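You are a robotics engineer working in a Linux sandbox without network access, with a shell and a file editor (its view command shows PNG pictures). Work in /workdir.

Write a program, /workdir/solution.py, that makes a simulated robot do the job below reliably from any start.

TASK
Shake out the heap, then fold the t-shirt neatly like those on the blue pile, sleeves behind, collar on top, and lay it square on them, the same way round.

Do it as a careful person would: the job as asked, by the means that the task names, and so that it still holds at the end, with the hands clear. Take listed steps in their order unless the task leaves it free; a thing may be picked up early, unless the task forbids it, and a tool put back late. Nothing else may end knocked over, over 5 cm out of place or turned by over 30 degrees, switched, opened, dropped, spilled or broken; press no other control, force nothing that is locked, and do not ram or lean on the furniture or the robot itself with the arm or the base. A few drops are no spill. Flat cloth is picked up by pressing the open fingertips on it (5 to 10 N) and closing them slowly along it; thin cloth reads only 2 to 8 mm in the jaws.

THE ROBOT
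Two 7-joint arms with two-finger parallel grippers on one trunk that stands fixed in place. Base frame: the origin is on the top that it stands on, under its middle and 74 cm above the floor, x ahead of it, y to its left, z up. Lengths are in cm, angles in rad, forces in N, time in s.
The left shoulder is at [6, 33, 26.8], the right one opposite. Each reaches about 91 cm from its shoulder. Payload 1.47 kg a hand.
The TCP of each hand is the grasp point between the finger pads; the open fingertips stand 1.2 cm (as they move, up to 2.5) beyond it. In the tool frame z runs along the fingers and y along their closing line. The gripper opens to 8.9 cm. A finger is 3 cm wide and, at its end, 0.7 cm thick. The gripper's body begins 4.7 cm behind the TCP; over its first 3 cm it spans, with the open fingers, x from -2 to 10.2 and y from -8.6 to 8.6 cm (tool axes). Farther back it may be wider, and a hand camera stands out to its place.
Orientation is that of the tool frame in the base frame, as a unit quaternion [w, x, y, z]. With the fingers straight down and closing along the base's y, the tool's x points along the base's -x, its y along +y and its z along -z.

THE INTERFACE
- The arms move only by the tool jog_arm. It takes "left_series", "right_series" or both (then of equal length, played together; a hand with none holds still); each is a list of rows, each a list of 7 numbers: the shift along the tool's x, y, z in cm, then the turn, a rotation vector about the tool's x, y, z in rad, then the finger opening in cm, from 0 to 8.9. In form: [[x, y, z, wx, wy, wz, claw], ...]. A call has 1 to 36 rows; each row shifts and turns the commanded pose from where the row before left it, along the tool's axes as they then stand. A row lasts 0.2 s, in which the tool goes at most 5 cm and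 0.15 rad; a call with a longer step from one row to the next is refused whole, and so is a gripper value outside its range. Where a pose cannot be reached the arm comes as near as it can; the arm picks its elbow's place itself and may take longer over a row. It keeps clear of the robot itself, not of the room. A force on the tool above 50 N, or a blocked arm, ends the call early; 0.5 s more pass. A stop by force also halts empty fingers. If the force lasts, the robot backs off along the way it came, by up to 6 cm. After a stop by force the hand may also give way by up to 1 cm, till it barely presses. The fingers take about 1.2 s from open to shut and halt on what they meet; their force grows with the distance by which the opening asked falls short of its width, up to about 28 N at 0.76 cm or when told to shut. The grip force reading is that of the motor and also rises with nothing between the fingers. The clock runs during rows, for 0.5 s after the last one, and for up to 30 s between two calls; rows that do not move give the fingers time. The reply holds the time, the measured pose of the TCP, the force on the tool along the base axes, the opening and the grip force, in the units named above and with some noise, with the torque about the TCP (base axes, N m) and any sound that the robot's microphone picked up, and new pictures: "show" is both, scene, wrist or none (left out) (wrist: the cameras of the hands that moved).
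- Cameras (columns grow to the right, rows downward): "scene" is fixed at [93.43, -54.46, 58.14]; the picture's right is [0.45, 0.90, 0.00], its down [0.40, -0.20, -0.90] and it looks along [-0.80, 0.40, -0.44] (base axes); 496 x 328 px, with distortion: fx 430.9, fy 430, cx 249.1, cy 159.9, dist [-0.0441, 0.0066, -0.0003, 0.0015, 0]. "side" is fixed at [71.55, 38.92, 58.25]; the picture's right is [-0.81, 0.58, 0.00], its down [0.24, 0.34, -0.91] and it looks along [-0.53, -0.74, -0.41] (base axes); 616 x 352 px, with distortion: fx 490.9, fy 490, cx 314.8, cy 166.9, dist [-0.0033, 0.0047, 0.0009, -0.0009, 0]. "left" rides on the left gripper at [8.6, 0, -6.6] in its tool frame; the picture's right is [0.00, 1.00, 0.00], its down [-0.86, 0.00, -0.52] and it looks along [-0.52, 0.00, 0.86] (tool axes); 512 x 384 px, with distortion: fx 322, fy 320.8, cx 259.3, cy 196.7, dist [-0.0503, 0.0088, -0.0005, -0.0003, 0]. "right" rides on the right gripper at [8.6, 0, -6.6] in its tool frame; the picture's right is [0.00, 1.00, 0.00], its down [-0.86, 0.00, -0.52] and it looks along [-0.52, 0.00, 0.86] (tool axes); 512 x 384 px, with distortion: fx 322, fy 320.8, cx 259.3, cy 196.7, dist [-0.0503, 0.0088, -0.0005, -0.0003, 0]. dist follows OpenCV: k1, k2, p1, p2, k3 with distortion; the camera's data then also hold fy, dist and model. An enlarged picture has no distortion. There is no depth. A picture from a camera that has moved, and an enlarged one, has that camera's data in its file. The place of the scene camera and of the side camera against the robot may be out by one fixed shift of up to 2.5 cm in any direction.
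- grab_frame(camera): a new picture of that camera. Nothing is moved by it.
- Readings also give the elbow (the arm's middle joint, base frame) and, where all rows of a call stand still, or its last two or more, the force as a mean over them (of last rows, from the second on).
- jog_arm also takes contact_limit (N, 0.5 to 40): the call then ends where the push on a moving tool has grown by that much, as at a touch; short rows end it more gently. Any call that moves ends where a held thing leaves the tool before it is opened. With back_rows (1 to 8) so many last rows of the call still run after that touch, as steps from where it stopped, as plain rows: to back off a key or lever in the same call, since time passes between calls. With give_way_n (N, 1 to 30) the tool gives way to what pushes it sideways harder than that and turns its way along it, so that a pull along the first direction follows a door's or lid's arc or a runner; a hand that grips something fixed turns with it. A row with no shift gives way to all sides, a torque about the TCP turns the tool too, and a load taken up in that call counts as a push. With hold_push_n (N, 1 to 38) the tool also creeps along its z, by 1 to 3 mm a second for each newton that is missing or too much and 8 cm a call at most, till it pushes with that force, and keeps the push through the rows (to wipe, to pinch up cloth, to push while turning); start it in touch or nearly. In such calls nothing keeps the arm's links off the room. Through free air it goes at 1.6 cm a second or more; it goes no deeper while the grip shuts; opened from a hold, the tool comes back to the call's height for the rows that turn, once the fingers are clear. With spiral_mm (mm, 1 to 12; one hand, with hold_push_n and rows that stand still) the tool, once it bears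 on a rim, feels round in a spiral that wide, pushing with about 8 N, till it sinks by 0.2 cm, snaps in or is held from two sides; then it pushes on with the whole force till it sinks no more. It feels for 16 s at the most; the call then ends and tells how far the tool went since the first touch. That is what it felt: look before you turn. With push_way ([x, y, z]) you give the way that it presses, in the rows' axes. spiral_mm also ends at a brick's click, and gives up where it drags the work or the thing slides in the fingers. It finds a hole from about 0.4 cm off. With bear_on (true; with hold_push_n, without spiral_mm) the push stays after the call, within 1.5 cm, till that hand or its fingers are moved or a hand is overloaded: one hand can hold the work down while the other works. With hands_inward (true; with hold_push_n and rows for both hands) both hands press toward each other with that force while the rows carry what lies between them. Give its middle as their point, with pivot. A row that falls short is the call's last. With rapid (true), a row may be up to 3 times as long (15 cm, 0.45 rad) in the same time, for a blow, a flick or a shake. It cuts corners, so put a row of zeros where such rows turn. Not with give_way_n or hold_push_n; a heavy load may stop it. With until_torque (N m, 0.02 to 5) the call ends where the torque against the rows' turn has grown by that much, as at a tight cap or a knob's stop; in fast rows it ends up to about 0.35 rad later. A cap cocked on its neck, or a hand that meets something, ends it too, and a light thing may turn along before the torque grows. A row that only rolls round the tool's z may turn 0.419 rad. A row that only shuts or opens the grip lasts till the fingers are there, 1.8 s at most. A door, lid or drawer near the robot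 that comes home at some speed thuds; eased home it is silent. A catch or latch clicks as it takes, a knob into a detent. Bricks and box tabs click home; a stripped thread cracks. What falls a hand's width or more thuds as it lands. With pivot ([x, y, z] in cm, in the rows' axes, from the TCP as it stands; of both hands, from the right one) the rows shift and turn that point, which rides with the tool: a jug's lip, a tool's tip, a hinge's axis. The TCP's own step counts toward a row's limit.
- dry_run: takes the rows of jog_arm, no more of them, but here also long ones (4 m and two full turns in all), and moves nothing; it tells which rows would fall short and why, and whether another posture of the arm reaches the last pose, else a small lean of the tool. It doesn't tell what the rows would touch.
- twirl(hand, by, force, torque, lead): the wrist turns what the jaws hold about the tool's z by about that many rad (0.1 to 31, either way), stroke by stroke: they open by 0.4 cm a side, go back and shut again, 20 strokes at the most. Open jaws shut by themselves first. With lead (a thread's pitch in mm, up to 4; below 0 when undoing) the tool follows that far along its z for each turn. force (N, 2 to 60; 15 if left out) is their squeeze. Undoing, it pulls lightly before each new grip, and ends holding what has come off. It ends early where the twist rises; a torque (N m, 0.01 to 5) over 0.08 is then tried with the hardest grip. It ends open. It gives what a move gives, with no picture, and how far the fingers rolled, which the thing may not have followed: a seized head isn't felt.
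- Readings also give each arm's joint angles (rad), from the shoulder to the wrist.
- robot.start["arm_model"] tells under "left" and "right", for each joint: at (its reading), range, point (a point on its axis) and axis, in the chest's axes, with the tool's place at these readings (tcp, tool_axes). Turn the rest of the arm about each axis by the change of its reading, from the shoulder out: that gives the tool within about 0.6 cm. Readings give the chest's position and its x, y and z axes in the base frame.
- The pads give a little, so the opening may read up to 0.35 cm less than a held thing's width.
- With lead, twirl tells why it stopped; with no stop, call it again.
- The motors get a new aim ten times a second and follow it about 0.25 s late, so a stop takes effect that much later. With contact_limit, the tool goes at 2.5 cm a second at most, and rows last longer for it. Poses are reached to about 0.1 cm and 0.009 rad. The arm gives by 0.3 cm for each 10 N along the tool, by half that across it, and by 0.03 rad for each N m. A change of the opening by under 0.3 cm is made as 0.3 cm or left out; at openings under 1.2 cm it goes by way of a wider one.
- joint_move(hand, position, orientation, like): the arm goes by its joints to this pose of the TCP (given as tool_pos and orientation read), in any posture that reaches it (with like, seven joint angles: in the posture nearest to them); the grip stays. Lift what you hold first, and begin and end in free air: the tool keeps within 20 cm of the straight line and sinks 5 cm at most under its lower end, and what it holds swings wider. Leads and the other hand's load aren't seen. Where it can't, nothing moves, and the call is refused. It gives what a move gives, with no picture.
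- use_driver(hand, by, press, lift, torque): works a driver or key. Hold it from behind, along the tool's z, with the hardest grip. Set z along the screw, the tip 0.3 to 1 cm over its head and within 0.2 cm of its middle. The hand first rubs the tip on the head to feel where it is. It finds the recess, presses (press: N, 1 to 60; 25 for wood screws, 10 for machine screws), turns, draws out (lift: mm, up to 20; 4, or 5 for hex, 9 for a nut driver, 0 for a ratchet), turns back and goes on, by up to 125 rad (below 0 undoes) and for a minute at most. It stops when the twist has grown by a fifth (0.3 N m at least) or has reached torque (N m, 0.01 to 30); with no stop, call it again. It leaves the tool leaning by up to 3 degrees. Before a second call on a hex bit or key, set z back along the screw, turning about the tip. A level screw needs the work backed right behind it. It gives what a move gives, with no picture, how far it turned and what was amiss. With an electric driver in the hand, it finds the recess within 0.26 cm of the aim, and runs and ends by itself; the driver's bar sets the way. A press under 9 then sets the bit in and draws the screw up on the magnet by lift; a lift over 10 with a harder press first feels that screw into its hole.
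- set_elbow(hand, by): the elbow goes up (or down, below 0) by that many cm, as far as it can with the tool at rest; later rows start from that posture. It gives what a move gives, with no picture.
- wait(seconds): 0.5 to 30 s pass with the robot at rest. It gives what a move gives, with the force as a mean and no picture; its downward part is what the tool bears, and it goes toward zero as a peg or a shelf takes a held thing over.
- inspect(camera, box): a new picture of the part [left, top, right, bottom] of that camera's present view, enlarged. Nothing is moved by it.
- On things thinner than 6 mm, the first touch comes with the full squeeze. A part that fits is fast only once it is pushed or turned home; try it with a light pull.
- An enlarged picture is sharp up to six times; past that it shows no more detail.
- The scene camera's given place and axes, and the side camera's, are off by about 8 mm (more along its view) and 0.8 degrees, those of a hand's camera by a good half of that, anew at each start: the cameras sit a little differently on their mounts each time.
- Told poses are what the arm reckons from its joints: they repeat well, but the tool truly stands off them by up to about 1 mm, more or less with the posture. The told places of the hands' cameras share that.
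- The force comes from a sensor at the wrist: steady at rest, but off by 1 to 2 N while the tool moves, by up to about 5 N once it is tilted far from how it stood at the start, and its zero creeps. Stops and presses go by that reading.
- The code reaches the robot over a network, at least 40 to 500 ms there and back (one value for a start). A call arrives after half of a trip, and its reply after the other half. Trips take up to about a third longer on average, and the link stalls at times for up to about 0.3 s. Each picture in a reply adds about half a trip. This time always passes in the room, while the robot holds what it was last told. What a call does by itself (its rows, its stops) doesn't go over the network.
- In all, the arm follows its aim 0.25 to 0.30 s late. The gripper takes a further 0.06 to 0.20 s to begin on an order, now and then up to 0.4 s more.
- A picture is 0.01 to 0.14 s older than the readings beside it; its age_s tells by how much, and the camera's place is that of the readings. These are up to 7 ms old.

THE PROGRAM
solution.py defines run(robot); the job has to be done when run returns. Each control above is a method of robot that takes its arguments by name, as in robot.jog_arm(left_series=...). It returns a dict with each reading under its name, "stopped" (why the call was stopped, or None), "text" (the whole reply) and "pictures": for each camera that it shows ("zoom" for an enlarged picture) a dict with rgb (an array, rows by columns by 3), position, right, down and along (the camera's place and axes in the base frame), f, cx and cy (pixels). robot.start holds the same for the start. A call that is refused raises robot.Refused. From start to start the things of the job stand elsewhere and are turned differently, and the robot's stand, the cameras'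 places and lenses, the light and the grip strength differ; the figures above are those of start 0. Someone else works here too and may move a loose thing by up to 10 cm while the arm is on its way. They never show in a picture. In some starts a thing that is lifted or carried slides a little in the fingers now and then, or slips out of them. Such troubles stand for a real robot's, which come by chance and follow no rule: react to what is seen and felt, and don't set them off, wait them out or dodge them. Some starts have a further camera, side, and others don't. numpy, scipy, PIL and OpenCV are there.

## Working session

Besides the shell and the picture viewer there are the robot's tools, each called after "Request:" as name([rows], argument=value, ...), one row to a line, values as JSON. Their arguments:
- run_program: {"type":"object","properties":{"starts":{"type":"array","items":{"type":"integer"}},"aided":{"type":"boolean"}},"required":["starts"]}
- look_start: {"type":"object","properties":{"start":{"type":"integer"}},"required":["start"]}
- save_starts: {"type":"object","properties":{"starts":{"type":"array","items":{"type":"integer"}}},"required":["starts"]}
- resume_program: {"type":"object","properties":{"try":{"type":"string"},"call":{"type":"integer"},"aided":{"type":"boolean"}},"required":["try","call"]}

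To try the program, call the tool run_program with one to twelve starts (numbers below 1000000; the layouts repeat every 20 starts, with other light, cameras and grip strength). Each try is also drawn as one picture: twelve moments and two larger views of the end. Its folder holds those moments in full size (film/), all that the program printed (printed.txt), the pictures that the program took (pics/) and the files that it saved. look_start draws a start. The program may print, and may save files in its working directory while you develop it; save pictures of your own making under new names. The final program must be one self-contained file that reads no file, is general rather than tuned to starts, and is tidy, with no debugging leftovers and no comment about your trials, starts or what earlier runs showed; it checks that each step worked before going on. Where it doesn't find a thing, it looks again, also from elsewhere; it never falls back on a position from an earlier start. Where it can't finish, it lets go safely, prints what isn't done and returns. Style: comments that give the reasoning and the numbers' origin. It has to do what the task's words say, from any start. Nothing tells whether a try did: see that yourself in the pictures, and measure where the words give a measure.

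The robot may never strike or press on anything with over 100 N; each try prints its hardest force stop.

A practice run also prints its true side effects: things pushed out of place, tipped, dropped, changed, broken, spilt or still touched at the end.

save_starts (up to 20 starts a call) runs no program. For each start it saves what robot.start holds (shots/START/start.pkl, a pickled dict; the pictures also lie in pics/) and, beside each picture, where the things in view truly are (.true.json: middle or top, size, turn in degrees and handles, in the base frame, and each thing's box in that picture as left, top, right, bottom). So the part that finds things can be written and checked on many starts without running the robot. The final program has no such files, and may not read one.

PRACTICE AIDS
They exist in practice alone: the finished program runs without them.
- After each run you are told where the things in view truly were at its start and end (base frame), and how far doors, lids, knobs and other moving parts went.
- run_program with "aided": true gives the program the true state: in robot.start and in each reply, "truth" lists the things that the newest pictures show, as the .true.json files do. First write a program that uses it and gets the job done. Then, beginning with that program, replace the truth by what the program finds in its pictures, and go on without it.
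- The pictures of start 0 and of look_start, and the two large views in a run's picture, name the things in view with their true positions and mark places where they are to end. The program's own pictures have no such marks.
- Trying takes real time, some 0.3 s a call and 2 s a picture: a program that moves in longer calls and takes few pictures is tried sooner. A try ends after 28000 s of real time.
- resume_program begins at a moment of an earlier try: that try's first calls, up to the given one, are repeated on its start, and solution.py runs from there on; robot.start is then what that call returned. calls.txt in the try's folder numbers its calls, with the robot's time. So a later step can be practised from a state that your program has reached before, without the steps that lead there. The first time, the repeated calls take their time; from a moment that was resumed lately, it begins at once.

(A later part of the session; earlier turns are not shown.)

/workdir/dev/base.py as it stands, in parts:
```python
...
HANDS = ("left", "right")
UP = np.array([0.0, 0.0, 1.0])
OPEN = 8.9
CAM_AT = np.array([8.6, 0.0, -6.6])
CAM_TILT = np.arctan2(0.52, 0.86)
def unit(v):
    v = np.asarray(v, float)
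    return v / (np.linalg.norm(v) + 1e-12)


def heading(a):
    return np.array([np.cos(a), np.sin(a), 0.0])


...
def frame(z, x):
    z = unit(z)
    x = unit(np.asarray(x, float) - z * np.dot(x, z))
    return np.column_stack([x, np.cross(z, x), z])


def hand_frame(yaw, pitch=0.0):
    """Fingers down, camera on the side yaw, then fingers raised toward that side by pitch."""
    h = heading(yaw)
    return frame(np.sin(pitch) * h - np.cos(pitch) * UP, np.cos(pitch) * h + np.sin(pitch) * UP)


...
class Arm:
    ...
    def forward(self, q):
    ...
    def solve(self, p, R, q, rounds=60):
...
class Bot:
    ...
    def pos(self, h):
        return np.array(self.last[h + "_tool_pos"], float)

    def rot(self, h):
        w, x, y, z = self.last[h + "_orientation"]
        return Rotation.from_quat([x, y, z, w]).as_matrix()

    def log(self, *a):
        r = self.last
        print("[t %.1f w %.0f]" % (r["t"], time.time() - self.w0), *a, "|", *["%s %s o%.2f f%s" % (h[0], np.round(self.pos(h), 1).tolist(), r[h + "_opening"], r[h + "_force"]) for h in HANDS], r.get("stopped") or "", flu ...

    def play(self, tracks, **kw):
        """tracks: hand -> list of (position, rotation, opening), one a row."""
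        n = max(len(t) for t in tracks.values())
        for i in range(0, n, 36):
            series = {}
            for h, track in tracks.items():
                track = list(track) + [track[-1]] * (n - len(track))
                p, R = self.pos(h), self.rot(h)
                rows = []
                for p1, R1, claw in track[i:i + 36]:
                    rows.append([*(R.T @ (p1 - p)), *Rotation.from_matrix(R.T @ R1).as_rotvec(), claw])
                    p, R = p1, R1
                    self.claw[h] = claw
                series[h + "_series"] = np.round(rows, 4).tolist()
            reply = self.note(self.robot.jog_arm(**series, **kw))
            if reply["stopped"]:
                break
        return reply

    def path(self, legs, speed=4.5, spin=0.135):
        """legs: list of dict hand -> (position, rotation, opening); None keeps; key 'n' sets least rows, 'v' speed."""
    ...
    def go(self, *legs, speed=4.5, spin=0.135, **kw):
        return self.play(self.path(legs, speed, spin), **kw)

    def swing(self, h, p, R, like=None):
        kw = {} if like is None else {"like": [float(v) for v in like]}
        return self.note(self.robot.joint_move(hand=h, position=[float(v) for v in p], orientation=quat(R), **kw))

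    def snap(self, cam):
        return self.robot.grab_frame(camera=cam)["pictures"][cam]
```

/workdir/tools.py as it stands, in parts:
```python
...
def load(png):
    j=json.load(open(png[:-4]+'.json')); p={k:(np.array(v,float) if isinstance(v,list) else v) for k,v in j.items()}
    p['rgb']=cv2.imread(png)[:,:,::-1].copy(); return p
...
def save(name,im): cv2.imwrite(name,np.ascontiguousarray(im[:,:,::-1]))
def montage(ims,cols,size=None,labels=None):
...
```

View /workdir/runs/002_start1/film.png

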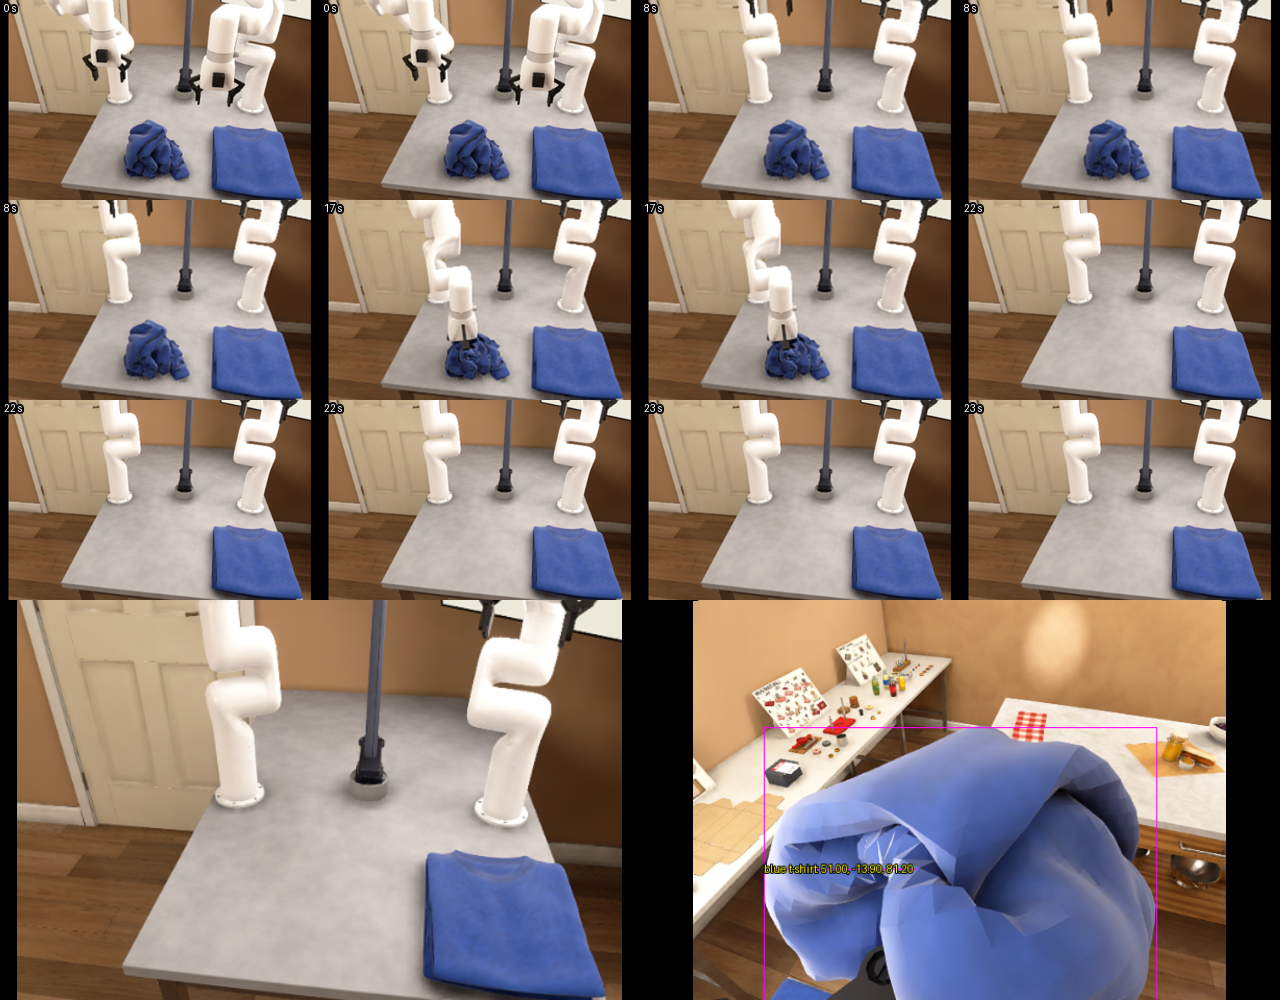

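```bash
cd /workdir/dev; cat > kin.py <<'EOF'
import sys,pickle; sys.path.insert(0,'/workdir/dev')
from base import *
d=pickle.load(open('/workdir/shots/1/start.pkl','rb'))
A={h:Arm(d['arm_model'][h],np.array(d['chest position'])) for h in HANDS}
def cam_pose(eye,target,camup):
    """tool pose whose camera sits at eye, looks at target, tool x (picture's up) toward camup"""
    a=unit(np.array(target,float)-eye); u=unit(np.array(camup,float)-a*np.dot(camup,a))
    z=np.cos(CAM_TILT)*a+np.sin(CAM_TILT)*u; x=np.cos(CAM_TILT)*u-np.sin(CAM_TILT)*a
    R=frame(z,x); return np.array(eye,float)-R@CAM_AT,R
def track(h,q,p1,R1,n=30):
    a=A[h]; p0,R0,_,_=a.forward(q); w=Rotation.from_matrix(R0.T@R1).as_rotvec(); worst=0
    for k in np.arange(1,n+1)/n:
        q,e=a.solve(p0+k*(p1-p0),R0@Rotation.from_rotvec(k*w).as_matrix(),q); worst=max(worst,e)
    return q,worst
if __name__=='__main__':
    np.set_printoptions(precision=2,suppress=True)
    for h in HANDS:
        print(h,[np.round(x,2) for x in A[h].forward(np.zeros(7))])
    q0=np.array([0.291, -0.482, 0.024, 1.772, 0.002, 1.307, 0.014])
    print(A['left'].forward(q0)[0])
    for eye in ([45,45,50],[50,40,50],[60,40,50],[35,45,55],[20,30,60]):
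        for up in ([0,0,1],[1,0,0],[-1,0,0],[0,0,-1]):
            p,R=cam_pose(np.array(eye,float),[45,-15,45],up)
            q,e=track('left',q0,p,R); print(eye,up,p,q,round(e,1))
EOF
python3 kin.py
```

```text
left [array([ -4.09,  33.  , 115.02]), array([[-1.,  0., -0.],
       [-0., -1., -0.],
       [-0., -0.,  1.]]), array([[  6.01,  33.  ,  26.8 ],
       [  6.01,  33.  ,  26.8 ],
       [  6.01,  33.  ,  56.11],
       [ 11.26,  33.01,  56.1 ],
       [  3.52,  33.  ,  90.34],
       [  3.52,  33.  ,  90.34],
       [ -4.09,  33.  , 100.04]]), array([[ 0.,  0., -1.],
       [ 0.,  1.,  0.],
       [-0.,  0., -1.],
       [-0.,  1., -0.],
       [-0., -0., -1.],
       [-0.,  1.,  0.],
       [ 0.,  0., -1.]])]
right [array([ -4.07, -33.  , 115.03]), array([[-1.,  0., -0.],
       [-0., -1.,  0.],
       [-0.,  0.,  1.]]), array([[  6.01, -33.  ,  26.8 ],
       [  6.01, -33.  ,  26.8 ],
       [  6.01, -33.  ,  56.1 ],
       [ 11.26, -33.  ,  56.1 ],
       [  3.52, -33.  ,  90.35],
       [  3.52, -33.  ,  90.35],
       [ -4.08, -33.  , 100.05]]), array([[ 0.,  0.,  1.],
       [-0.,  1.,  0.],
       [ 0., -0.,  1.],
       [ 0.,  1.,  0.],
       [-0.,  0.,  1.],
       [-0.,  1., -0.],
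       [-0.,  0.,  1.]])]
[45.04 20.03 54.96]
[45, 45, 50] [0, 0, 1] [45.   35.26 45.23] [ 1.3  -1.57 -1.37  2.2   0.56  1.16 -1.59] 0.0
[45, 45, 50] [1, 0, 0] [41.06 34.94 49.16] [ 0.37 -0.91 -0.77  2.42  0.94  1.13 -0.1 ] 0.0
[45, 45, 50] [-1, 0, 0] [48.94 34.94 49.16] [ 2.11 -1.49 -1.06  1.15  0.01  1.98 -2.58] 0.0
[45, 45, 50] [0, 0, -1] [45.   34.61 53.09] [-0.09 -0.01 -0.48  1.43  0.92  2.12  1.34] 0.0
[50, 40, 50] [0, 0, 1] [49.12 30.34 45.16] [ 1.52 -1.43 -1.42  2.07  0.66  1.21 -1.69] 0.0
[50, 40, 50] [1, 0, 0] [45.16 30.34 49.12] [ 0.47 -0.72 -0.75  2.34  1.08  1.16 -0.19] 0.0
[50, 40, 50] [-1, 0, 0] [53.02 29.63 49.06] [ 2.4  -1.39 -1.15  0.82  0.02  2.1  -2.63] 0.0
[50, 40, 50] [0, 0, -1] [49.06 29.63 53.02] [-0.08  0.11 -0.38  1.3   0.97  2.1   1.38] 0.0
[60, 40, 50] [0, 0, 1] [57.44 30.63 45.19] [ 1.94 -1.25 -1.68  1.52  0.79  1.59 -1.66] 0.0
[60, 40, 50] [1, 0, 0] [53.55 31.33 49.21] [ 0.44 -0.06 -0.93  1.9   1.38  1.73 -0.34] 0.0
[60, 40, 50] [-1, 0, 0] [61.16 29.27 49.02] [ 2.79 -1.33 -1.14  0.2  -0.01  2.41 -2.6 ] 7.7
[60, 40, 50] [0, 0, -1] [57.26 29.96 53.05] [-0.59  0.9   1.42  0.4   0.    2.16  1.86] 1.2
[35, 45, 55] [0, 0, 1] [36.53 35.8  49.47] [ 0.98 -1.72 -1.15  2.49  0.48  0.98 -1.37] 0.0
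[35, 45, 55] [1, 0, 0] [32.75 34.54 53.26] [ 0.16 -1.27 -0.55  2.53  0.76  1.06  0.22] 0.0
[35, 45, 55] [-1, 0, 0] [40.53 35.8  53.47] [ 1.79 -1.53 -0.91  1.57  0.01  1.77 -2.43] 0.0
[35, 45, 55] [0, 0, -1] [36.74 34.54 57.25] [-0.11 -0.33 -0.43  1.57  0.78  2.06  1.55] 0.0
[20, 30, 60] [0, 0, 1] [24.17 22.49 53.39] [ 0.71 -1.97 -0.38  3.04  0.64  0.45 -0.89] 0.8
[20, 30, 60] [1, 0, 0] [21.22 19.78 56.59] [ 0.07 -1.77  0.13  2.66  0.63  0.91  0.93] 0.0
[20, 30, 60] [-1, 0, 0] [28.2  23.27 57.76] [ 1.51 -1.52 -0.57  2.17 -0.05  1.26 -2.12] 0.0
[20, 30, 60] [0, 0, -1] [25.24 20.56 60.96] [-0.2  -0.86 -0.03  1.81  0.72  1.86  2.19] 0.0
```

View /workdir/runs/002_start1/pics/005_right.png

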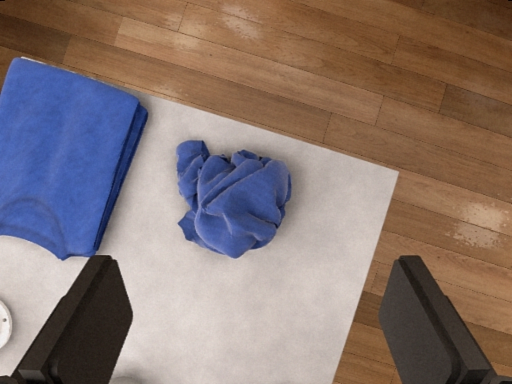

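```bash
cd /workdir/dev; cat >> base.py <<'EOF'

def camera_pose(eye, target, top):
    """The tool pose whose camera sits at eye and looks at target, the picture's top toward top."""
    eye = np.asarray(eye, float)
    a = unit(np.asarray(target, float) - eye)
    u = unit(np.asarray(top, float) - a * np.dot(top, a))
    R = frame(np.cos(CAM_TILT) * a + np.sin(CAM_TILT) * u, np.cos(CAM_TILT) * u - np.sin(CAM_TILT) * a)
    return eye - R @ CAM_AT, R


def tip_reach(opening):
    return 1.2 + np.sqrt(5.5 ** 2 - (3.55 - (OPEN - opening) / 2) ** 2) - 4.2

EOF
python3 - <<'EOF'
import pickle
t={s:tuple(pickle.load(open(f'/workdir/shots/{s}/start.pkl','rb'))['left_tool_pos'][:2]) for s in range(20)}
open('/workdir/dev/ids.py','w').write(f"IDS = {t}\ndef start_id(robot):\n    p = robot.start['left_tool_pos']\n    return min(IDS, key=lambda s: abs(IDS[s][0]-p[0])+abs(IDS[s][1]-p[1]))\n\n")
EOF
cat > e2.py <<'EOF'
def run(robot):
    b = Bot(robot)
    sid = start_id(robot)
    var = {1: "top", 2: "neck", 3: "sleeve", 5: "hem", 6: "topshake", 7: "neckshake"}[sid]
    tr = {t["name"]: t for t in robot.start["truth"]}["blue t-shirt"]
    c = np.array(tr["centre"])
    b.log("start", var, time.time())
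    lp, lR = camera_pose([48, 48, 52], [45, -15, 50], [1, 0, 0])
    b.swing("left", lp, lR, [0.37, -0.91, -0.77, 2.42, 0.94, 1.13, -0.1]); b.log("swing")
    p, R = camera_pose([c[0], c[1], 38], [c[0], c[1], 0], heading(0.3))
    b.swing("right", p, R, [0.3, 0, 0, 1.6, 0, 1.2, 0]); b.log("swing")
    b.snap("right")
    R = hand_frame(0.3)
    if var.startswith("top"):
        g = np.array([c[0] - 1, c[1] - 3, 12.0])
        b.go({"right": (g + 8 * UP, R, 5)}, {"right": (g, R), "v": 3}); b.log("down")
        b.go({"right": (None, None, 0)}); b.log("shut")
    else:
        g = np.array({"neck": tr["neck"], "neckshake": tr["neck"], "sleeve": tr["own_corners"][2], "hem": tr["own_corners"][0]}[var])
        out = unit((g - c) * [1, 1, 0])
        yaw = np.arctan2(out[1], out[0])
        yaw = (yaw - 0.3 + np.pi / 2) % np.pi - np.pi / 2 + 0.3
        R = hand_frame(yaw)
        g = g * [1, 1, 0] - (0.5 * out)
        b.go({"right": (g + 20 * UP, R, 5)}, {"right": (g + 3.2 * UP, R), "v": 4}); b.log("down")
        b.go({"right": (g + 1.5 * UP, R), "v": 0.3}, contact_limit=5, show="wrist"); b.log("touch")
        b.go({"right": (None, None, 0), "n": 8, "ramp": True}, hold_push_n=7, show="wrist"); b.log("shut")
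    b.go({"right": ([g[0], g[1], 40], R)}, {"right": ([45, -15, 92], hand_frame(0.3, 1.5))}); b.log("up", b.last["right_joint angles"])
    r = robot.grab_frame(camera="left"); print(r.get("truth"))
    if var.endswith("shake"):
        P = b.pos("right")
        legs = []
        for k in range(3):
            legs += [{"right": (P - 26 * UP,), "v": 14}, {"right": (), "n": 1}, {"right": (P,), "v": 14}, {"right": (), "n": 1}]
        b.go(*legs, rapid=True); b.log("shaken")
        r = robot.grab_frame(camera="left"); print(r.get("truth"))
    b.go({"right": (None, b.rot("right"))}); b.log("still")
    r = robot.grab_frame(camera="left"); print(r.get("truth"))
    b.log("end", time.time())
EOF
cat base.py ids.py e2.py > ../solution.py
```

```text
(no output)
```

Request:
run_program(starts=[1,2,3,5,6,7], aided=true)

```text
start 1: the program ran to its end; ended at 21 s after 9 calls; force stops 0; side effects: cook tee is still touched; picture: runs/003_start1/film.png
truly, at the start (base frame, cm): blue t-shirt middle [46.9, -10.2, 4.4], its own corners (two of the hem, then the upper outer ends) [[56.3, -9.4, 0.5], [45.8, -12.1, 0.2], [55.1, 2.6, 1.2], [53.7, -16.3, 0.1]], the middle of its top edge [35.8, -6.8, 0.4], 12% lying open; folded blue t-shirt middle [42.9, 27.2, 2.9], turned 89.0 degrees; folded blue t-shirt middle [41.2, 27.0, 0.9], turned 86.0 degrees
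truly, at the end (base frame, cm): blue t-shirt middle [48.3, -13.6, 69.0], its own corners (two of the hem, then the upper outer ends) [[52.8, -9.5, 60.4], [44.5, -3.3, 57.0], [40.7, -18.5, 50.3], [58.8, -7.6, 59.6]], the middle of its top edge [44.7, -22.9, 50.6], 11% lying open
[t 0.0 w 0] start top 1798154004.5543525 | l [45.0, 10.4, 27.5] o8.89 f[0.0, 0.0, 0.0] r [38.3, -26.0, 30.0] o8.89 f[0.0, 0.0, 0.0] 
[t 3.7 w 2] swing | l [43.6, 38.1, 51.8] o8.89 f[-0.3, 3.7, 4.4] r [38.3, -26.0, 30.0] o8.89 f[0.2, 0.1, 0.2] 
[t 7.3 w 5] swing | l [43.6, 38.1, 51.7] o8.89 f[-0.3, 3.4, 3.8] r [43.2, -11.4, 27.9] o8.89 f[-0.1, 0.2, -0.4] 
[t 10.4 w 12] down | l [43.6, 38.1, 51.7] o8.89 f[-0.4, 3.5, 3.8] r [45.9, -13.2, 12.1] o4.99 f[0.6, -0.2, 0.0] 
[t 13.2 w 32] shut | l [43.6, 38.1, 51.7] o8.89 f[-0.5, 3.5, 3.8] r [45.9, -13.2, 12.0] o0.21 f[0.0, 0.1, 0.2] 
[t 17.9 w 66] up [-0.817, -0.349, 0.709, 0.956, 0.559, 0.939, -0.138] | l [43.6, 38.1, 51.7] o8.89 f[-0.3, 3.5, 3.8] r [45.2, -15.0, 92.0] o0.21 f[0.2, -0.2, -2.2] 
[{'name': 'blue t-shirt', 'centre': [48.4, -13.3, 69.0], 'corners': [[58.0, -3.9, 60.1], [41.5, -3.6, 56.2], [38.6, -20.8, 54.0], [59.5, -17.8, 60.6]], 'top_z': 95.1, 'own_corners': [[52.6, -8.7, 60.5], [44.0, -3.0, 57.1], [41.1, -18.5, 50.3], [58.3, -6.4, 59.7]], 'lies_open': 0.11, 'neck': [45.5, -22.8, 50.7]}]
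[t 19.8 w 78] still | l [43.6, 38.1, 51.7] o8.89 f[-0.4, 3.5, 3.9] r [45.1, -15.0, 92.0] o0.21 f[-0.2, -0.3, -2.2] 
[{'name': 'blue t-shirt', 'centre': [48.3, -13.5, 69.0], 'corners': [[58.8, -5.2, 59.9], [42.1, -3.3, 56.1], [37.8, -20.0, 54.0], [58.9, -19.1, 60.6]], 'top_z': 95.1, 'own_corners': [[52.8, -9.4, 60.4], [44.7, -3.1, 57.1], [40.6, -18.0, 50.3], [58.9, -7.7, 59.6]], 'lies_open': 0.11, 'neck': [44.5, -22.6, 50.6]}]
[t 19.8 w 81] end 1798154085.4640245 | l [43.6, 38.1, 51.7] o8.89 f[-0.4, 3.5, 3.9] r [45.1, -15.0, 92.0] o0.21 f[-0.2, -0.3, -2.2]

start 2: the program ran to its end; ended at 21 s after 10 calls; force stops 0; side effects: cook tee is still touched; picture: runs/003_start2/film.png
truly, at the start (base frame, cm): blue t-shirt middle [47.7, -9.5, 4.4], its own corners (two of the hem, then the upper outer ends) [[57.1, -8.4, 0.5], [46.7, -11.5, 0.2], [55.4, 3.5, 1.2], [54.7, -15.4, 0.1]], the middle of its top edge [36.5, -6.6, 0.4], 12% lying open; folded blue t-shirt middle [35.0, 27.3, 2.9], turned 88.0 degrees; folded blue t-shirt middle [33.3, 27.2, 0.9], turned 86.0 degrees
truly, at the end (base frame, cm): blue t-shirt middle [50.0, -14.6, 66.6], its own corners (two of the hem, then the upper outer ends) [[49.2, -14.1, 32.8], [52.7, -18.9, 35.2], [58.5, -9.9, 70.0], [49.1, -9.5, 58.1]], the middle of its top edge [47.7, -13.8, 88.1], 7% lying open
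[t 0.0 w 0] start neck 1798154005.813 | l [38.2, 9.1, 30.2] o8.87 f[0.0, 0.0, 0.0] r [34.8, -17.9, 32.8] o8.87 f[0.0, 0.0, 0.0] 
[t 3.4 w 2] swing | l [43.6, 38.1, 51.6] o8.87 f[0.1, 1.8, 0.2] r [34.8, -17.9, 32.8] o8.87 f[-0.1, 0.1, 0.0] 
[t 7.6 w 5] swing | l [43.6, 38.1, 51.6] o8.87 f[0.1, 1.7, 0.6] r [43.9, -10.6, 27.9] o8.87 f[0.3, 0.5, -0.2] 
[t 10.5 w 14] down | l [43.6, 38.1, 51.6] o8.87 f[0.0, 1.9, 0.4] r [37.1, -6.8, 3.2] o4.99 f[-0.1, -0.3, 1.1] 
[t 11.8 w 26] touch | l [43.6, 38.1, 51.6] o8.87 f[0.1, 2.1, 0.6] r [37.1, -6.7, 3.0] o4.99 f[-0.3, -0.2, 2.7] stopped in row 4 (right hand): the force on the tool changed by as much as was asked; the commanded pose now lies on the row's line, as far along as the tool got
[t 15.4 w 65] shut | l [43.6, 38.1, 51.6] o8.87 f[0.2, 2.0, 0.7] r [37.2, -6.7, 3.2] o0.52 f[-0.7, -1.2, 7.5] 
[t 20.3 w 112] up [1.033, -0.22, -0.312, 0.984, -0.55, 0.927, 0.312] | l [43.6, 38.1, 51.6] o8.87 f[-0.1, 2.1, 0.5] r [45.0, -14.8, 91.7] o0.35 f[-0.1, 0.8, -1.7] 
[{'name': 'blue t-shirt', 'centre': [50.1, -15.1, 66.6], 'corners': [[58.9, -18.9, 69.9], [57.7, -9.1, 72.3], [42.0, -11.9, 37.1], [42.5, -24.8, 39.2]], 'top_z': 94.8, 'own_corners': [[49.4, -15.0, 32.7], [53.1, -19.4, 35.3], [58.8, -10.0, 70.0], [49.1, -9.9, 58.0]], 'lies_open': 0.07, 'neck': [47.7, -13.8, 88.1]}]
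[t 21.2 w 119] still | l [43.6, 38.1, 51.6] o8.87 f[0.3, 2.1, 0.4] r [45.0, -14.8, 91.6] o0.35 f[0.2, 0.7, -1.5] 
[{'name': 'blue t-shirt', 'centre': [50.0, -14.6, 66.6], 'corners': [[58.9, -18.8, 69.9], [58.1, -9.4, 71.1], [42.3, -9.9, 37.2], [40.9, -21.8, 38.9]], 'top_z': 94.8, 'own_corners': [[49.2, -13.9, 32.8], [52.7, -18.6, 35.2], [58.6, -9.9, 70.0], [49.1, -9.5, 58.1]], 'lies_open': 0.07, 'neck': [47.7, -13.8, 88.1]}]
[t 21.2 w 121] end 1798154127.0170753 | l [43.6, 38.1, 51.6] o8.87 f[0.3, 2.1, 0.4] r [45.0, -14.8, 91.6] o0.35 f[0.2, 0.7, -1.5]

start 3: the program ran to its end; ended at 31 s after 10 calls; force stops 0; side effects: cook tee is still touched; picture: runs/003_start3/film.png
truly, at the start (base frame, cm): blue t-shirt middle [38.9, -11.1, 4.4], its own corners (two of the hem, then the upper outer ends) [[48.3, -12.1, 0.5], [37.4, -12.8, 0.2], [49.3, 0.0, 1.2], [44.4, -18.3, 0.1]], the middle of its top edge [28.6, -5.8, 0.4], 12% lying open; folded blue t-shirt middle [41.3, 28.9, 2.9], turned 92.0 degrees; folded blue t-shirt middle [39.6, 28.3, 0.9], turned 89.0 degrees
truly, at the end (base frame, cm): blue t-shirt middle [47.6, -13.2, 48.3], its own corners (two of the hem, then the upper outer ends) [[43.2, -14.9, 12.7], [51.5, -14.0, 34.5], [46.9, -14.5, 92.8], [54.2, -7.6, 22.1]], the middle of its top edge [47.6, -21.8, 55.5], 7% lying open
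[t 0.0 w 0] start sleeve 1798154005.28496 | l [36.8, 13.2, 30.8] o8.87 f[0.0, 0.0, 0.0] r [34.6, -18.4, 33.9] o8.87 f[0.0, 0.0, 0.0] 
[t 3.5 w 2] swing | l [43.6, 38.2, 51.8] o8.87 f[-0.2, -0.5, 2.4] r [34.6, -18.4, 33.9] o8.87 f[0.0, 0.0, 0.0] 
[t 8.2 w 6] swing | l [43.6, 38.1, 51.7] o8.87 f[-0.2, -0.3, 2.3] r [35.2, -12.3, 27.9] o8.87 f[0.2, -0.2, 0.1] 
[t 11.8 w 12] down | l [43.6, 38.1, 51.7] o8.87 f[-0.2, -0.4, 2.5] r [48.9, -0.3, 3.1] o4.99 f[-0.2, 0.0, 0.1] 
[t 13.5 w 23] touch | l [43.6, 38.1, 51.7] o8.87 f[-0.2, -0.5, 2.3] r [48.9, -0.4, 2.7] o4.99 f[0.2, 0.2, 1.7] stopped in row 4 (right hand): the force on the tool changed by as much as was asked; the commanded pose now lies on the row's line, as far along as the tool got
[t 23.2 w 97] shut | l [43.6, 38.1, 51.7] o8.87 f[-0.2, -0.4, 2.4] r [49.0, -0.2, 2.9] o0.72 f[-1.0, 0.6, 7.0] 
[t 28.6 w 138] up [1.464, -0.255, -0.555, 0.953, -0.778, 0.997, 0.38] | l [43.6, 38.1, 51.7] o8.87 f[-0.4, -0.4, 2.3] r [45.2, -15.0, 91.8] o0.32 f[0.9, -0.4, -1.9] 
[{'name': 'blue t-shirt', 'centre': [48.3, -14.0, 48.4], 'corners': [[54.7, -20.6, 24.1], [54.9, -8.9, 25.3], [38.2, -10.1, 31.4], [38.1, -18.7, 63.4]], 'top_z': 92.8, 'own_corners': [[47.8, -9.0, 12.7], [47.6, -17.4, 34.4], [46.9, -14.5, 92.8], [53.5, -20.7, 22.2]], 'lies_open': 0.07, 'neck': [39.8, -16.1, 56.0]}]
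[t 30.3 w 147] still | l [43.6, 38.1, 51.7] o8.87 f[-0.4, -0.4, 2.4] r [45.2, -15.0, 91.8] o0.32 f[0.8, -0.6, -1.8] 
[{'name': 'blue t-shirt', 'centre': [47.7, -13.3, 48.3], 'corners': [[54.0, -6.1, 21.9], [43.1, -5.8, 25.5], [42.4, -22.1, 31.2], [48.1, -24.6, 63.0]], 'top_z': 92.8, 'own_corners': [[43.0, -14.5, 12.7], [51.4, -14.4, 34.5], [46.9, -14.5, 92.8], [54.7, -8.3, 22.1]], 'lies_open': 0.07, 'neck': [47.1, -21.9, 55.5]}]
[t 30.3 w 149] end 1798154154.3514287 | l [43.6, 38.1, 51.7] o8.87 f[-0.4, -0.4, 2.4] r [45.2, -15.0, 91.8] o0.32 f[0.8, -0.6, -1.8]

start 5: the program ran to its end; ended at 29 s after 10 calls; force stops 0; side effects: cook tee is still touched; picture: runs/003_start5/film.png
truly, at the start (base frame, cm): blue t-shirt middle [51.7, -10.5, 4.4], its own corners (two of the hem, then the upper outer ends) [[61.1, -9.5, 0.4], [50.6, -12.4, 0.2], [59.5, 2.5, 1.2], [58.6, -16.3, 0.1]], the middle of its top edge [40.5, -7.4, 0.4], 12% lying open; folded blue t-shirt middle [36.1, 28.3, 2.9], turned 94.0 degrees; folded blue t-shirt middle [34.6, 27.4, 0.9], turned 91.0 degrees
truly, at the end (base frame, cm): blue t-shirt middle [46.9, -14.7, 46.9], its own corners (two of the hem, then the upper outer ends) [[47.7, -14.2, 92.6], [53.5, -13.6, 48.6], [42.7, -20.3, 13.6], [54.6, -16.6, 36.6]], the middle of its top edge [47.2, -10.8, 22.4], 7% lying open
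[t 0.0 w 0] start hem 1798154002.687048 | l [37.2, 12.3, 38.1] o8.89 f[0.0, 0.0, 0.0] r [38.8, -25.2, 31.8] o8.89 f[0.0, 0.0, 0.0] 
[t 3.4 w 2] swing | l [43.6, 38.1, 51.7] o8.89 f[0.3, 0.6, 2.6] r [38.8, -25.2, 31.8] o8.89 f[0.0, -0.1, 0.0] 
[t 7.5 w 5] swing | l [43.6, 38.1, 51.7] o8.89 f[0.4, 0.6, 2.6] r [47.9, -11.7, 27.9] o8.89 f[0.2, 0.2, 0.2] 
[t 10.6 w 13] down | l [43.6, 38.1, 51.7] o8.89 f[0.3, 0.7, 2.6] r [60.7, -9.5, 3.4] o4.99 f[-0.3, 0.6, 2.9] 
[t 12.1 w 27] touch | l [43.6, 38.1, 51.7] o8.89 f[0.5, 0.6, 2.7] r [60.7, -9.4, 3.1] o4.99 f[0.1, 0.5, 2.2] stopped in row 4 (right hand): the force on the tool changed by as much as was asked; the commanded pose now lies on the row's line, as far along as the tool got
[t 22.2 w 119] shut | l [43.6, 38.1, 51.7] o8.89 f[0.4, 0.6, 2.5] r [60.8, -9.5, 2.9] o0.86 f[-0.3, -0.9, 6.9] 
[t 27.4 w 156] up [0.766, -0.201, -0.152, 0.977, -0.407, 0.906, 0.251] | l [43.6, 38.1, 51.7] o8.89 f[0.6, 0.6, 2.6] r [45.2, -14.8, 91.7] o0.66 f[0.1, 0.6, -1.2] 
[{'name': 'blue t-shirt', 'centre': [46.7, -14.5, 47.0], 'corners': [[56.7, -18.7, 36.5], [44.2, -5.0, 25.0], [38.1, -8.6, 44.5], [43.1, -24.1, 27.9]], 'top_z': 92.9, 'own_corners': [[47.7, -14.2, 92.6], [53.0, -11.0, 48.5], [45.7, -21.3, 13.7], [54.4, -14.1, 36.7]], 'lies_open': 0.07, 'neck': [44.2, -10.4, 22.7]}]
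[t 28.7 w 164] still | l [43.6, 38.1, 51.7] o8.89 f[0.6, 0.7, 2.6] r [45.2, -14.8, 91.7] o0.66 f[0.3, 0.4, -1.2] 
[{'name': 'blue t-shirt', 'centre': [47.1, -14.9, 46.9], 'corners': [[56.1, -21.8, 36.6], [49.8, -6.3, 24.6], [41.4, -5.9, 44.3], [39.7, -21.7, 17.4]], 'top_z': 92.8, 'own_corners': [[47.7, -14.2, 92.6], [53.5, -13.8, 48.6], [42.8, -20.6, 13.6], [54.4, -17.0, 36.6]], 'lies_open': 0.07, 'neck': [47.5, -11.2, 22.4]}]
[t 28.7 w 166] end 1798154168.8188608 | l [43.6, 38.1, 51.7] o8.89 f[0.6, 0.7, 2.6] r [45.2, -14.8, 91.7] o0.66 f[0.3, 0.4, -1.2]

start 6: the program ran to its end; ended at 32 s after 11 calls; force stops 0; side effects: cook tee is still touched; picture: runs/003_start6/film.png
truly, at the start (base frame, cm): blue t-shirt middle [38.6, -10.3, 4.4], its own corners (two of the hem, then the upper outer ends) [[48.0, -9.0, 0.5], [37.7, -12.3, 0.2], [46.1, 2.9, 1.2], [45.8, -16.0, 0.1]], the middle of its top edge [27.4, -7.6, 0.4], 12% lying open; folded blue t-shirt middle [42.3, 28.5, 2.9], turned 90.0 degrees; folded blue t-shirt middle [40.6, 28.2, 0.9], turned 87.0 degrees
truly, at the end (base frame, cm): blue t-shirt middle [47.6, -14.5, 66.5], its own corners (two of the hem, then the upper outer ends) [[53.6, -11.1, 51.4], [44.2, -7.3, 54.3], [40.8, -19.3, 51.5], [57.3, -16.2, 49.6]], the middle of its top edge [46.9, -20.3, 53.1], 9% lying open
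[t 0.0 w 0] start topshake 1798154005.5595825 | l [44.7, 12.0, 27.7] o8.88 f[0.0, 0.0, 0.0] r [38.5, -25.6, 34.8] o8.88 f[0.0, 0.0, 0.0] 
[t 3.7 w 2] swing | l [43.5, 38.1, 51.7] o8.88 f[0.2, -1.3, 1.1] r [38.5, -25.6, 34.8] o8.88 f[0.0, -0.1, 0.0] 
[t 8.6 w 5] swing | l [43.6, 38.1, 51.7] o8.88 f[0.2, -1.2, 1.2] r [34.8, -11.4, 27.9] o8.88 f[0.4, -1.3, -0.9] 
[t 11.8 w 13] down | l [43.6, 38.1, 51.7] o8.88 f[0.4, -1.3, 1.2] r [37.6, -13.4, 12.0] o5.00 f[-0.1, 0.0, 0.5] 
[t 17.8 w 54] shut | l [43.6, 38.1, 51.7] o8.88 f[0.3, -1.3, 1.2] r [37.6, -13.3, 12.0] o0.40 f[0.0, -0.1, 0.3] 
[t 22.6 w 91] up [1.342, -0.229, -0.504, 0.934, -0.681, 0.983, 0.34] | l [43.6, 38.1, 51.7] o8.88 f[0.3, -1.2, 1.1] r [45.1, -15.0, 92.0] o0.36 f[-0.7, -2.8, -4.9] 
[{'name': 'blue t-shirt', 'centre': [48.1, -14.5, 70.0], 'corners': [[59.0, -9.7, 67.5], [46.9, -3.6, 58.4], [36.9, -20.0, 54.2], [51.5, -25.0, 58.9]], 'top_z': 93.4, 'own_corners': [[54.0, -12.8, 57.1], [44.3, -6.8, 55.1], [40.0, -19.6, 51.6], [56.8, -14.3, 55.6]], 'lies_open': 0.1, 'neck': [48.1, -20.7, 57.4]}]
[t 29.4 w 132] shaken | l [43.6, 38.1, 51.7] o8.88 f[0.2, -1.1, 1.3] r [45.1, -15.0, 92.0] o0.28 f[-0.7, -2.7, -4.7] 
[{'name': 'blue t-shirt', 'centre': [47.6, -14.5, 66.5], 'corners': [[58.4, -17.2, 52.3], [50.9, -3.9, 59.5], [37.8, -10.5, 65.3], [41.2, -22.8, 55.2]], 'top_z': 91.6, 'own_corners': [[53.5, -11.0, 51.4], [44.1, -7.4, 54.3], [40.8, -19.4, 51.5], [57.3, -16.2, 49.6]], 'lies_open': 0.09, 'neck': [46.9, -20.3, 53.1]}]
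[t 31.2 w 140] still | l [43.6, 38.1, 51.7] o8.88 f[0.3, -1.1, 1.3] r [45.1, -15.0, 92.0] o0.28 f[-1.0, -2.9, -4.5] 
[{'name': 'blue t-shirt', 'centre': [47.6, -14.5, 66.5], 'corners': [[58.3, -17.2, 52.3], [52.1, -4.4, 60.2], [37.8, -10.3, 65.3], [40.9, -22.6, 55.2]], 'top_z': 91.6, 'own_corners': [[53.5, -11.0, 51.4], [44.2, -7.2, 54.4], [40.6, -19.2, 51.5], [57.2, -16.1, 49.6]], 'lies_open': 0.09, 'neck': [46.8, -20.2, 53.0]}]
[t 31.2 w 143] end 1798154148.4626021 | l [43.6, 38.1, 51.7] o8.88 f[0.3, -1.1, 1.3] r [45.1, -15.0, 92.0] o0.28 f[-1.0, -2.9, -4.5]

start 7: the program ran to its end; ended at 35 s after 12 calls; force stops 0; side effects: cook tee is still touched; picture: runs/003_start7/film.png
truly, at the start (base frame, cm): blue t-shirt middle [39.7, -10.4, 4.4], its own corners (two of the hem, then the upper outer ends) [[49.2, -10.5, 0.5], [38.5, -12.2, 0.2], [48.9, 1.6, 1.2], [46.0, -17.1, 0.1]], the middle of its top edge [29.0, -6.2, 0.4], 12% lying open; folded blue t-shirt middle [40.5, 27.0, 2.9], turned 87.0 degrees; folded blue t-shirt middle [38.8, 27.1, 0.9], turned 84.0 degrees
truly, at the end (base frame, cm): blue t-shirt middle [49.9, -14.7, 65.2], its own corners (two of the hem, then the upper outer ends) [[49.1, -18.2, 30.8], [49.4, -21.0, 33.5], [53.9, -6.2, 69.3], [50.8, -10.3, 57.6]], the middle of its top edge [48.3, -14.7, 88.4], 7% lying open
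[t 0.0 w 0] start neckshake 1798154004.743379 | l [36.6, 14.2, 31.7] o8.88 f[0.0, 0.0, 0.0] r [41.5, -20.6, 28.9] o8.88 f[0.0, 0.0, 0.0] 
[t 3.3 w 2] swing | l [43.6, 38.1, 51.7] o8.88 f[0.1, 0.2, 0.0] r [41.5, -20.6, 28.9] o8.88 f[0.1, 0.0, 0.0] 
[t 7.9 w 5] swing | l [43.6, 38.1, 51.7] o8.88 f[0.0, 0.1, 0.1] r [35.9, -11.6, 27.8] o8.88 f[0.0, -0.8, 0.5] 
[t 11.2 w 15] down | l [43.6, 38.1, 51.7] o8.88 f[0.1, 0.3, 0.1] r [29.5, -6.2, 3.3] o5.00 f[-0.1, -0.4, 1.1] 
[t 12.8 w 31] touch | l [43.6, 38.1, 51.7] o8.88 f[-0.2, 0.5, 0.0] r [29.5, -6.2, 2.9] o5.00 f[-0.1, -0.3, 3.4] stopped in row 4 (right hand): the force on the tool changed by as much as was asked; the commanded pose now lies on the row's line, as far along as the tool got
[t 21.5 w 119] shut | l [43.6, 38.1, 51.7] o8.88 f[0.1, 0.4, 0.0] r [29.5, -6.2, 3.2] o0.60 f[0.2, -0.3, 5.8] 
[t 26.9 w 164] up [1.325, -0.237, -0.482, 0.96, -0.7, 0.974, 0.363] | l [43.6, 38.1, 51.7] o8.88 f[0.1, 0.4, -0.1] r [45.1, -14.9, 91.8] o0.40 f[-1.3, -1.9, -0.4] 
[{'name': 'blue t-shirt', 'centre': [50.5, -14.8, 66.4], 'corners': [[60.4, -15.4, 73.6], [58.9, -7.6, 70.2], [44.6, -8.3, 89.0], [41.5, -23.6, 38.7]], 'top_z': 94.9, 'own_corners': [[50.5, -16.9, 32.5], [53.6, -20.1, 35.1], [53.8, -6.9, 69.9], [52.1, -10.7, 58.7]], 'lies_open': 0.08, 'neck': [48.3, -14.5, 88.3]}]
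[t 33.1 w 208] shaken | l [43.6, 38.1, 51.7] o8.88 f[-0.3, 0.4, -0.2] r [45.1, -14.9, 91.8] o0.35 f[-1.1, -2.2, -0.3] 
[{'name': 'blue t-shirt', 'centre': [49.8, -14.7, 65.2], 'corners': [[60.1, -13.0, 68.2], [52.8, -5.3, 66.0], [39.9, -13.5, 37.3], [50.9, -21.3, 38.6]], 'top_z': 94.7, 'own_corners': [[49.0, -18.0, 30.8], [49.3, -20.7, 33.5], [53.6, -6.3, 69.3], [50.6, -10.2, 57.7]], 'lies_open': 0.06, 'neck': [48.3, -14.6, 88.5]}]
[t 34.2 w 215] still | l [43.6, 38.1, 51.7] o8.88 f[-0.1, 0.4, 0.0] r [45.2, -14.9, 91.7] o0.35 f[-1.1, -2.0, -0.4] 
[{'name': 'blue t-shirt', 'centre': [49.9, -14.8, 65.2], 'corners': [[60.2, -13.0, 68.2], [53.0, -5.2, 65.9], [39.9, -13.9, 37.3], [51.1, -21.5, 38.5]], 'top_z': 94.7, 'own_corners': [[49.1, -18.3, 30.8], [49.5, -21.0, 33.5], [53.9, -6.2, 69.3], [50.8, -10.3, 57.6]], 'lies_open': 0.07, 'neck': [48.3, -14.6, 88.4]}]
[t 34.2 w 217] end 1798154222.0233092 | l [43.6, 38.1, 51.7] o8.88 f[-0.1, 0.4, 0.0] r [45.2, -14.9, 91.7] o0.35 f[-1.1, -2.0, -0.4]
```

```bash
cd /workdir; python3 -c "
from tools import *
ims=[];lab=[]
for s in [1,2,3,5,6,7]:
    f=sorted(glob.glob(f'runs/003_start{s}/pics/*_left.png'))[-1]
    im=np.rot90(load(f)['rgb'],-1).copy(); ims.append(im); lab.append(s)
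save('v/o.jpg',montage(ims,3,labels=lab))
ims=[];lab=[]
for s in [2,3,5]:
    for f in sorted(glob.glob(f'runs/003_start{s}/pics/*_right.png'))[1:]:
        ims.append(load(f)['rgb']); lab.append(f[5:])
save('v/o2.jpg',montage(ims,3,labels=lab))
"
```

```text
(no output)
```

View /workdir/v/o.jpg

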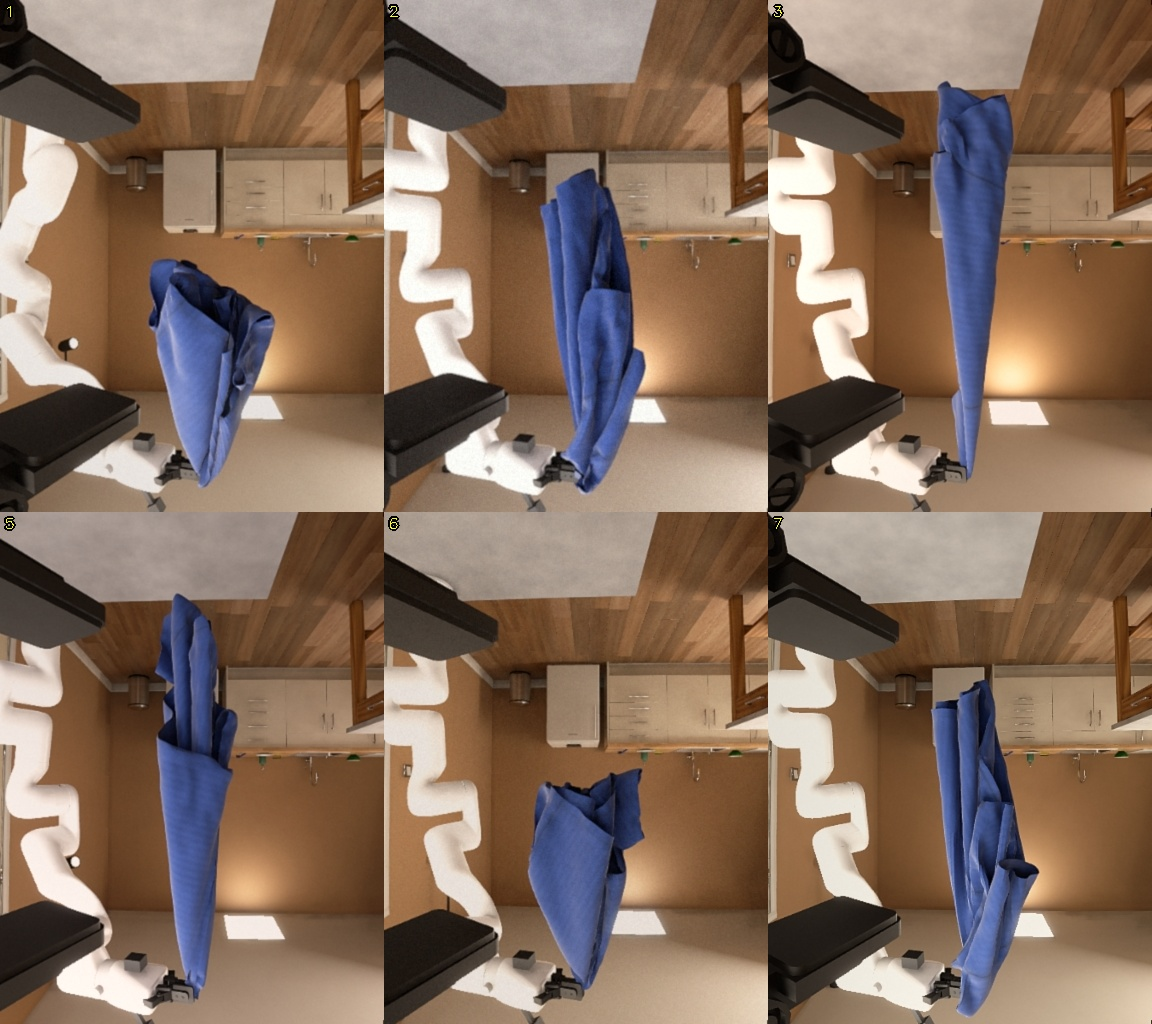

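View /workdir/v/o2.jpg

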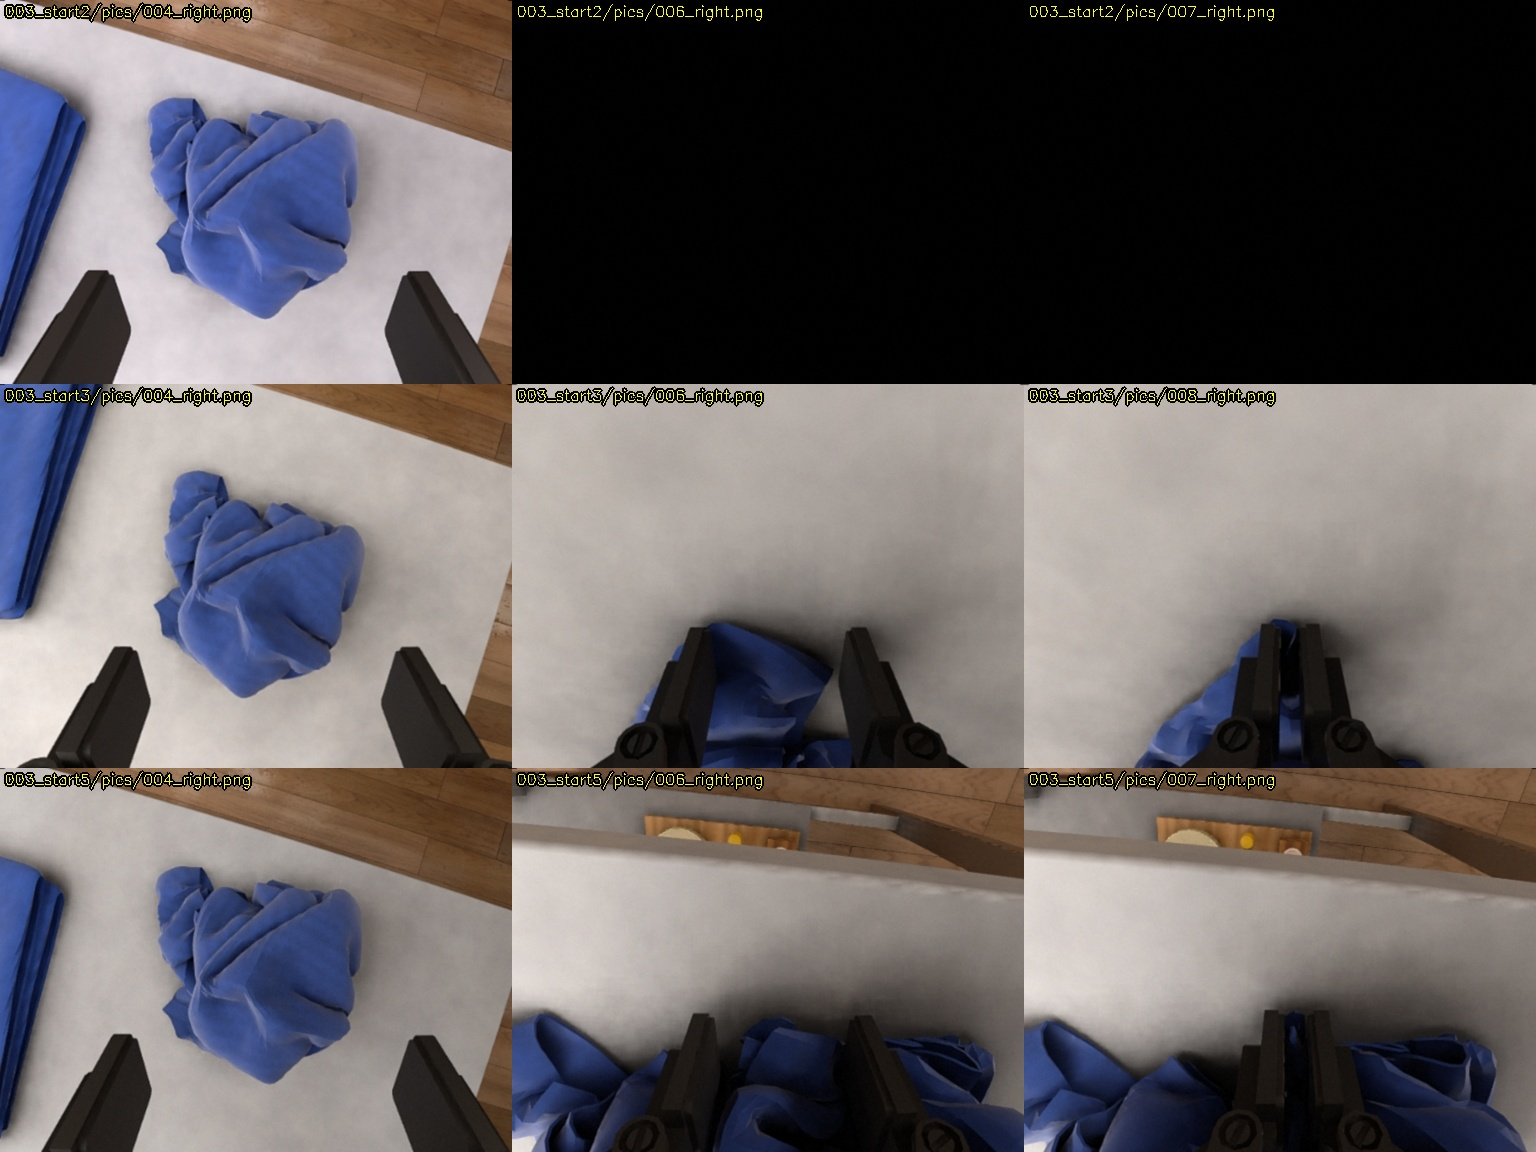

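```bash
cd /workdir/dev; python3 - <<'EOF'
s=open('base.py').read()
old=s[s.index('    def log(self'):s.index('    def play(')]
new='''    def log(self, *a):
        r = self.last
        with open("log.txt", "a") as f:
            print("[t %.1f w %.0f]" % (r["t"], time.time() - self.w0), *a, "|", *["%s %s o%.2f f%s" % (h[0], np.round(self.pos(h), 1).tolist(), r[h + "_opening"], r[h + "_force"]) for h in HANDS], (r.get("stopped") or "")[:150], file=f)

'''
open('base.py','w').write(s.replace(old,new))
EOF
cat > e3.py <<'EOF'
def run(robot):
    b = Bot(robot)
    for h, s in (("left", 1), ("right", -1)):
        p, R = camera_pose([42, s * 20, 70], [42, s * 20, 0], heading(-s * 0.3))
        r = b.swing(h, p, R, [0.3, -0.4, 0, 1.6, 0, 1.3, 0]); b.log("swing", r[h + "_joint angles"])
    b.snap("left"); b.snap("right")
    for h, s in (("left", 1), ("right", -1)):
        p, R = camera_pose([48, s * 5, 48], [48, s * 5, 0], heading(-s * 1.6))
        b.go({h: (p, R), HANDS[s > 0]: camera_pose([35, -s * 45, 60], [35, -s * 10, 0], heading(0))}, show="wrist"); b.log("go", b.last[h + "_joint angles"])
EOF
cat base.py ids.py e3.py > ../solution.py
```

```text
(no output)
```

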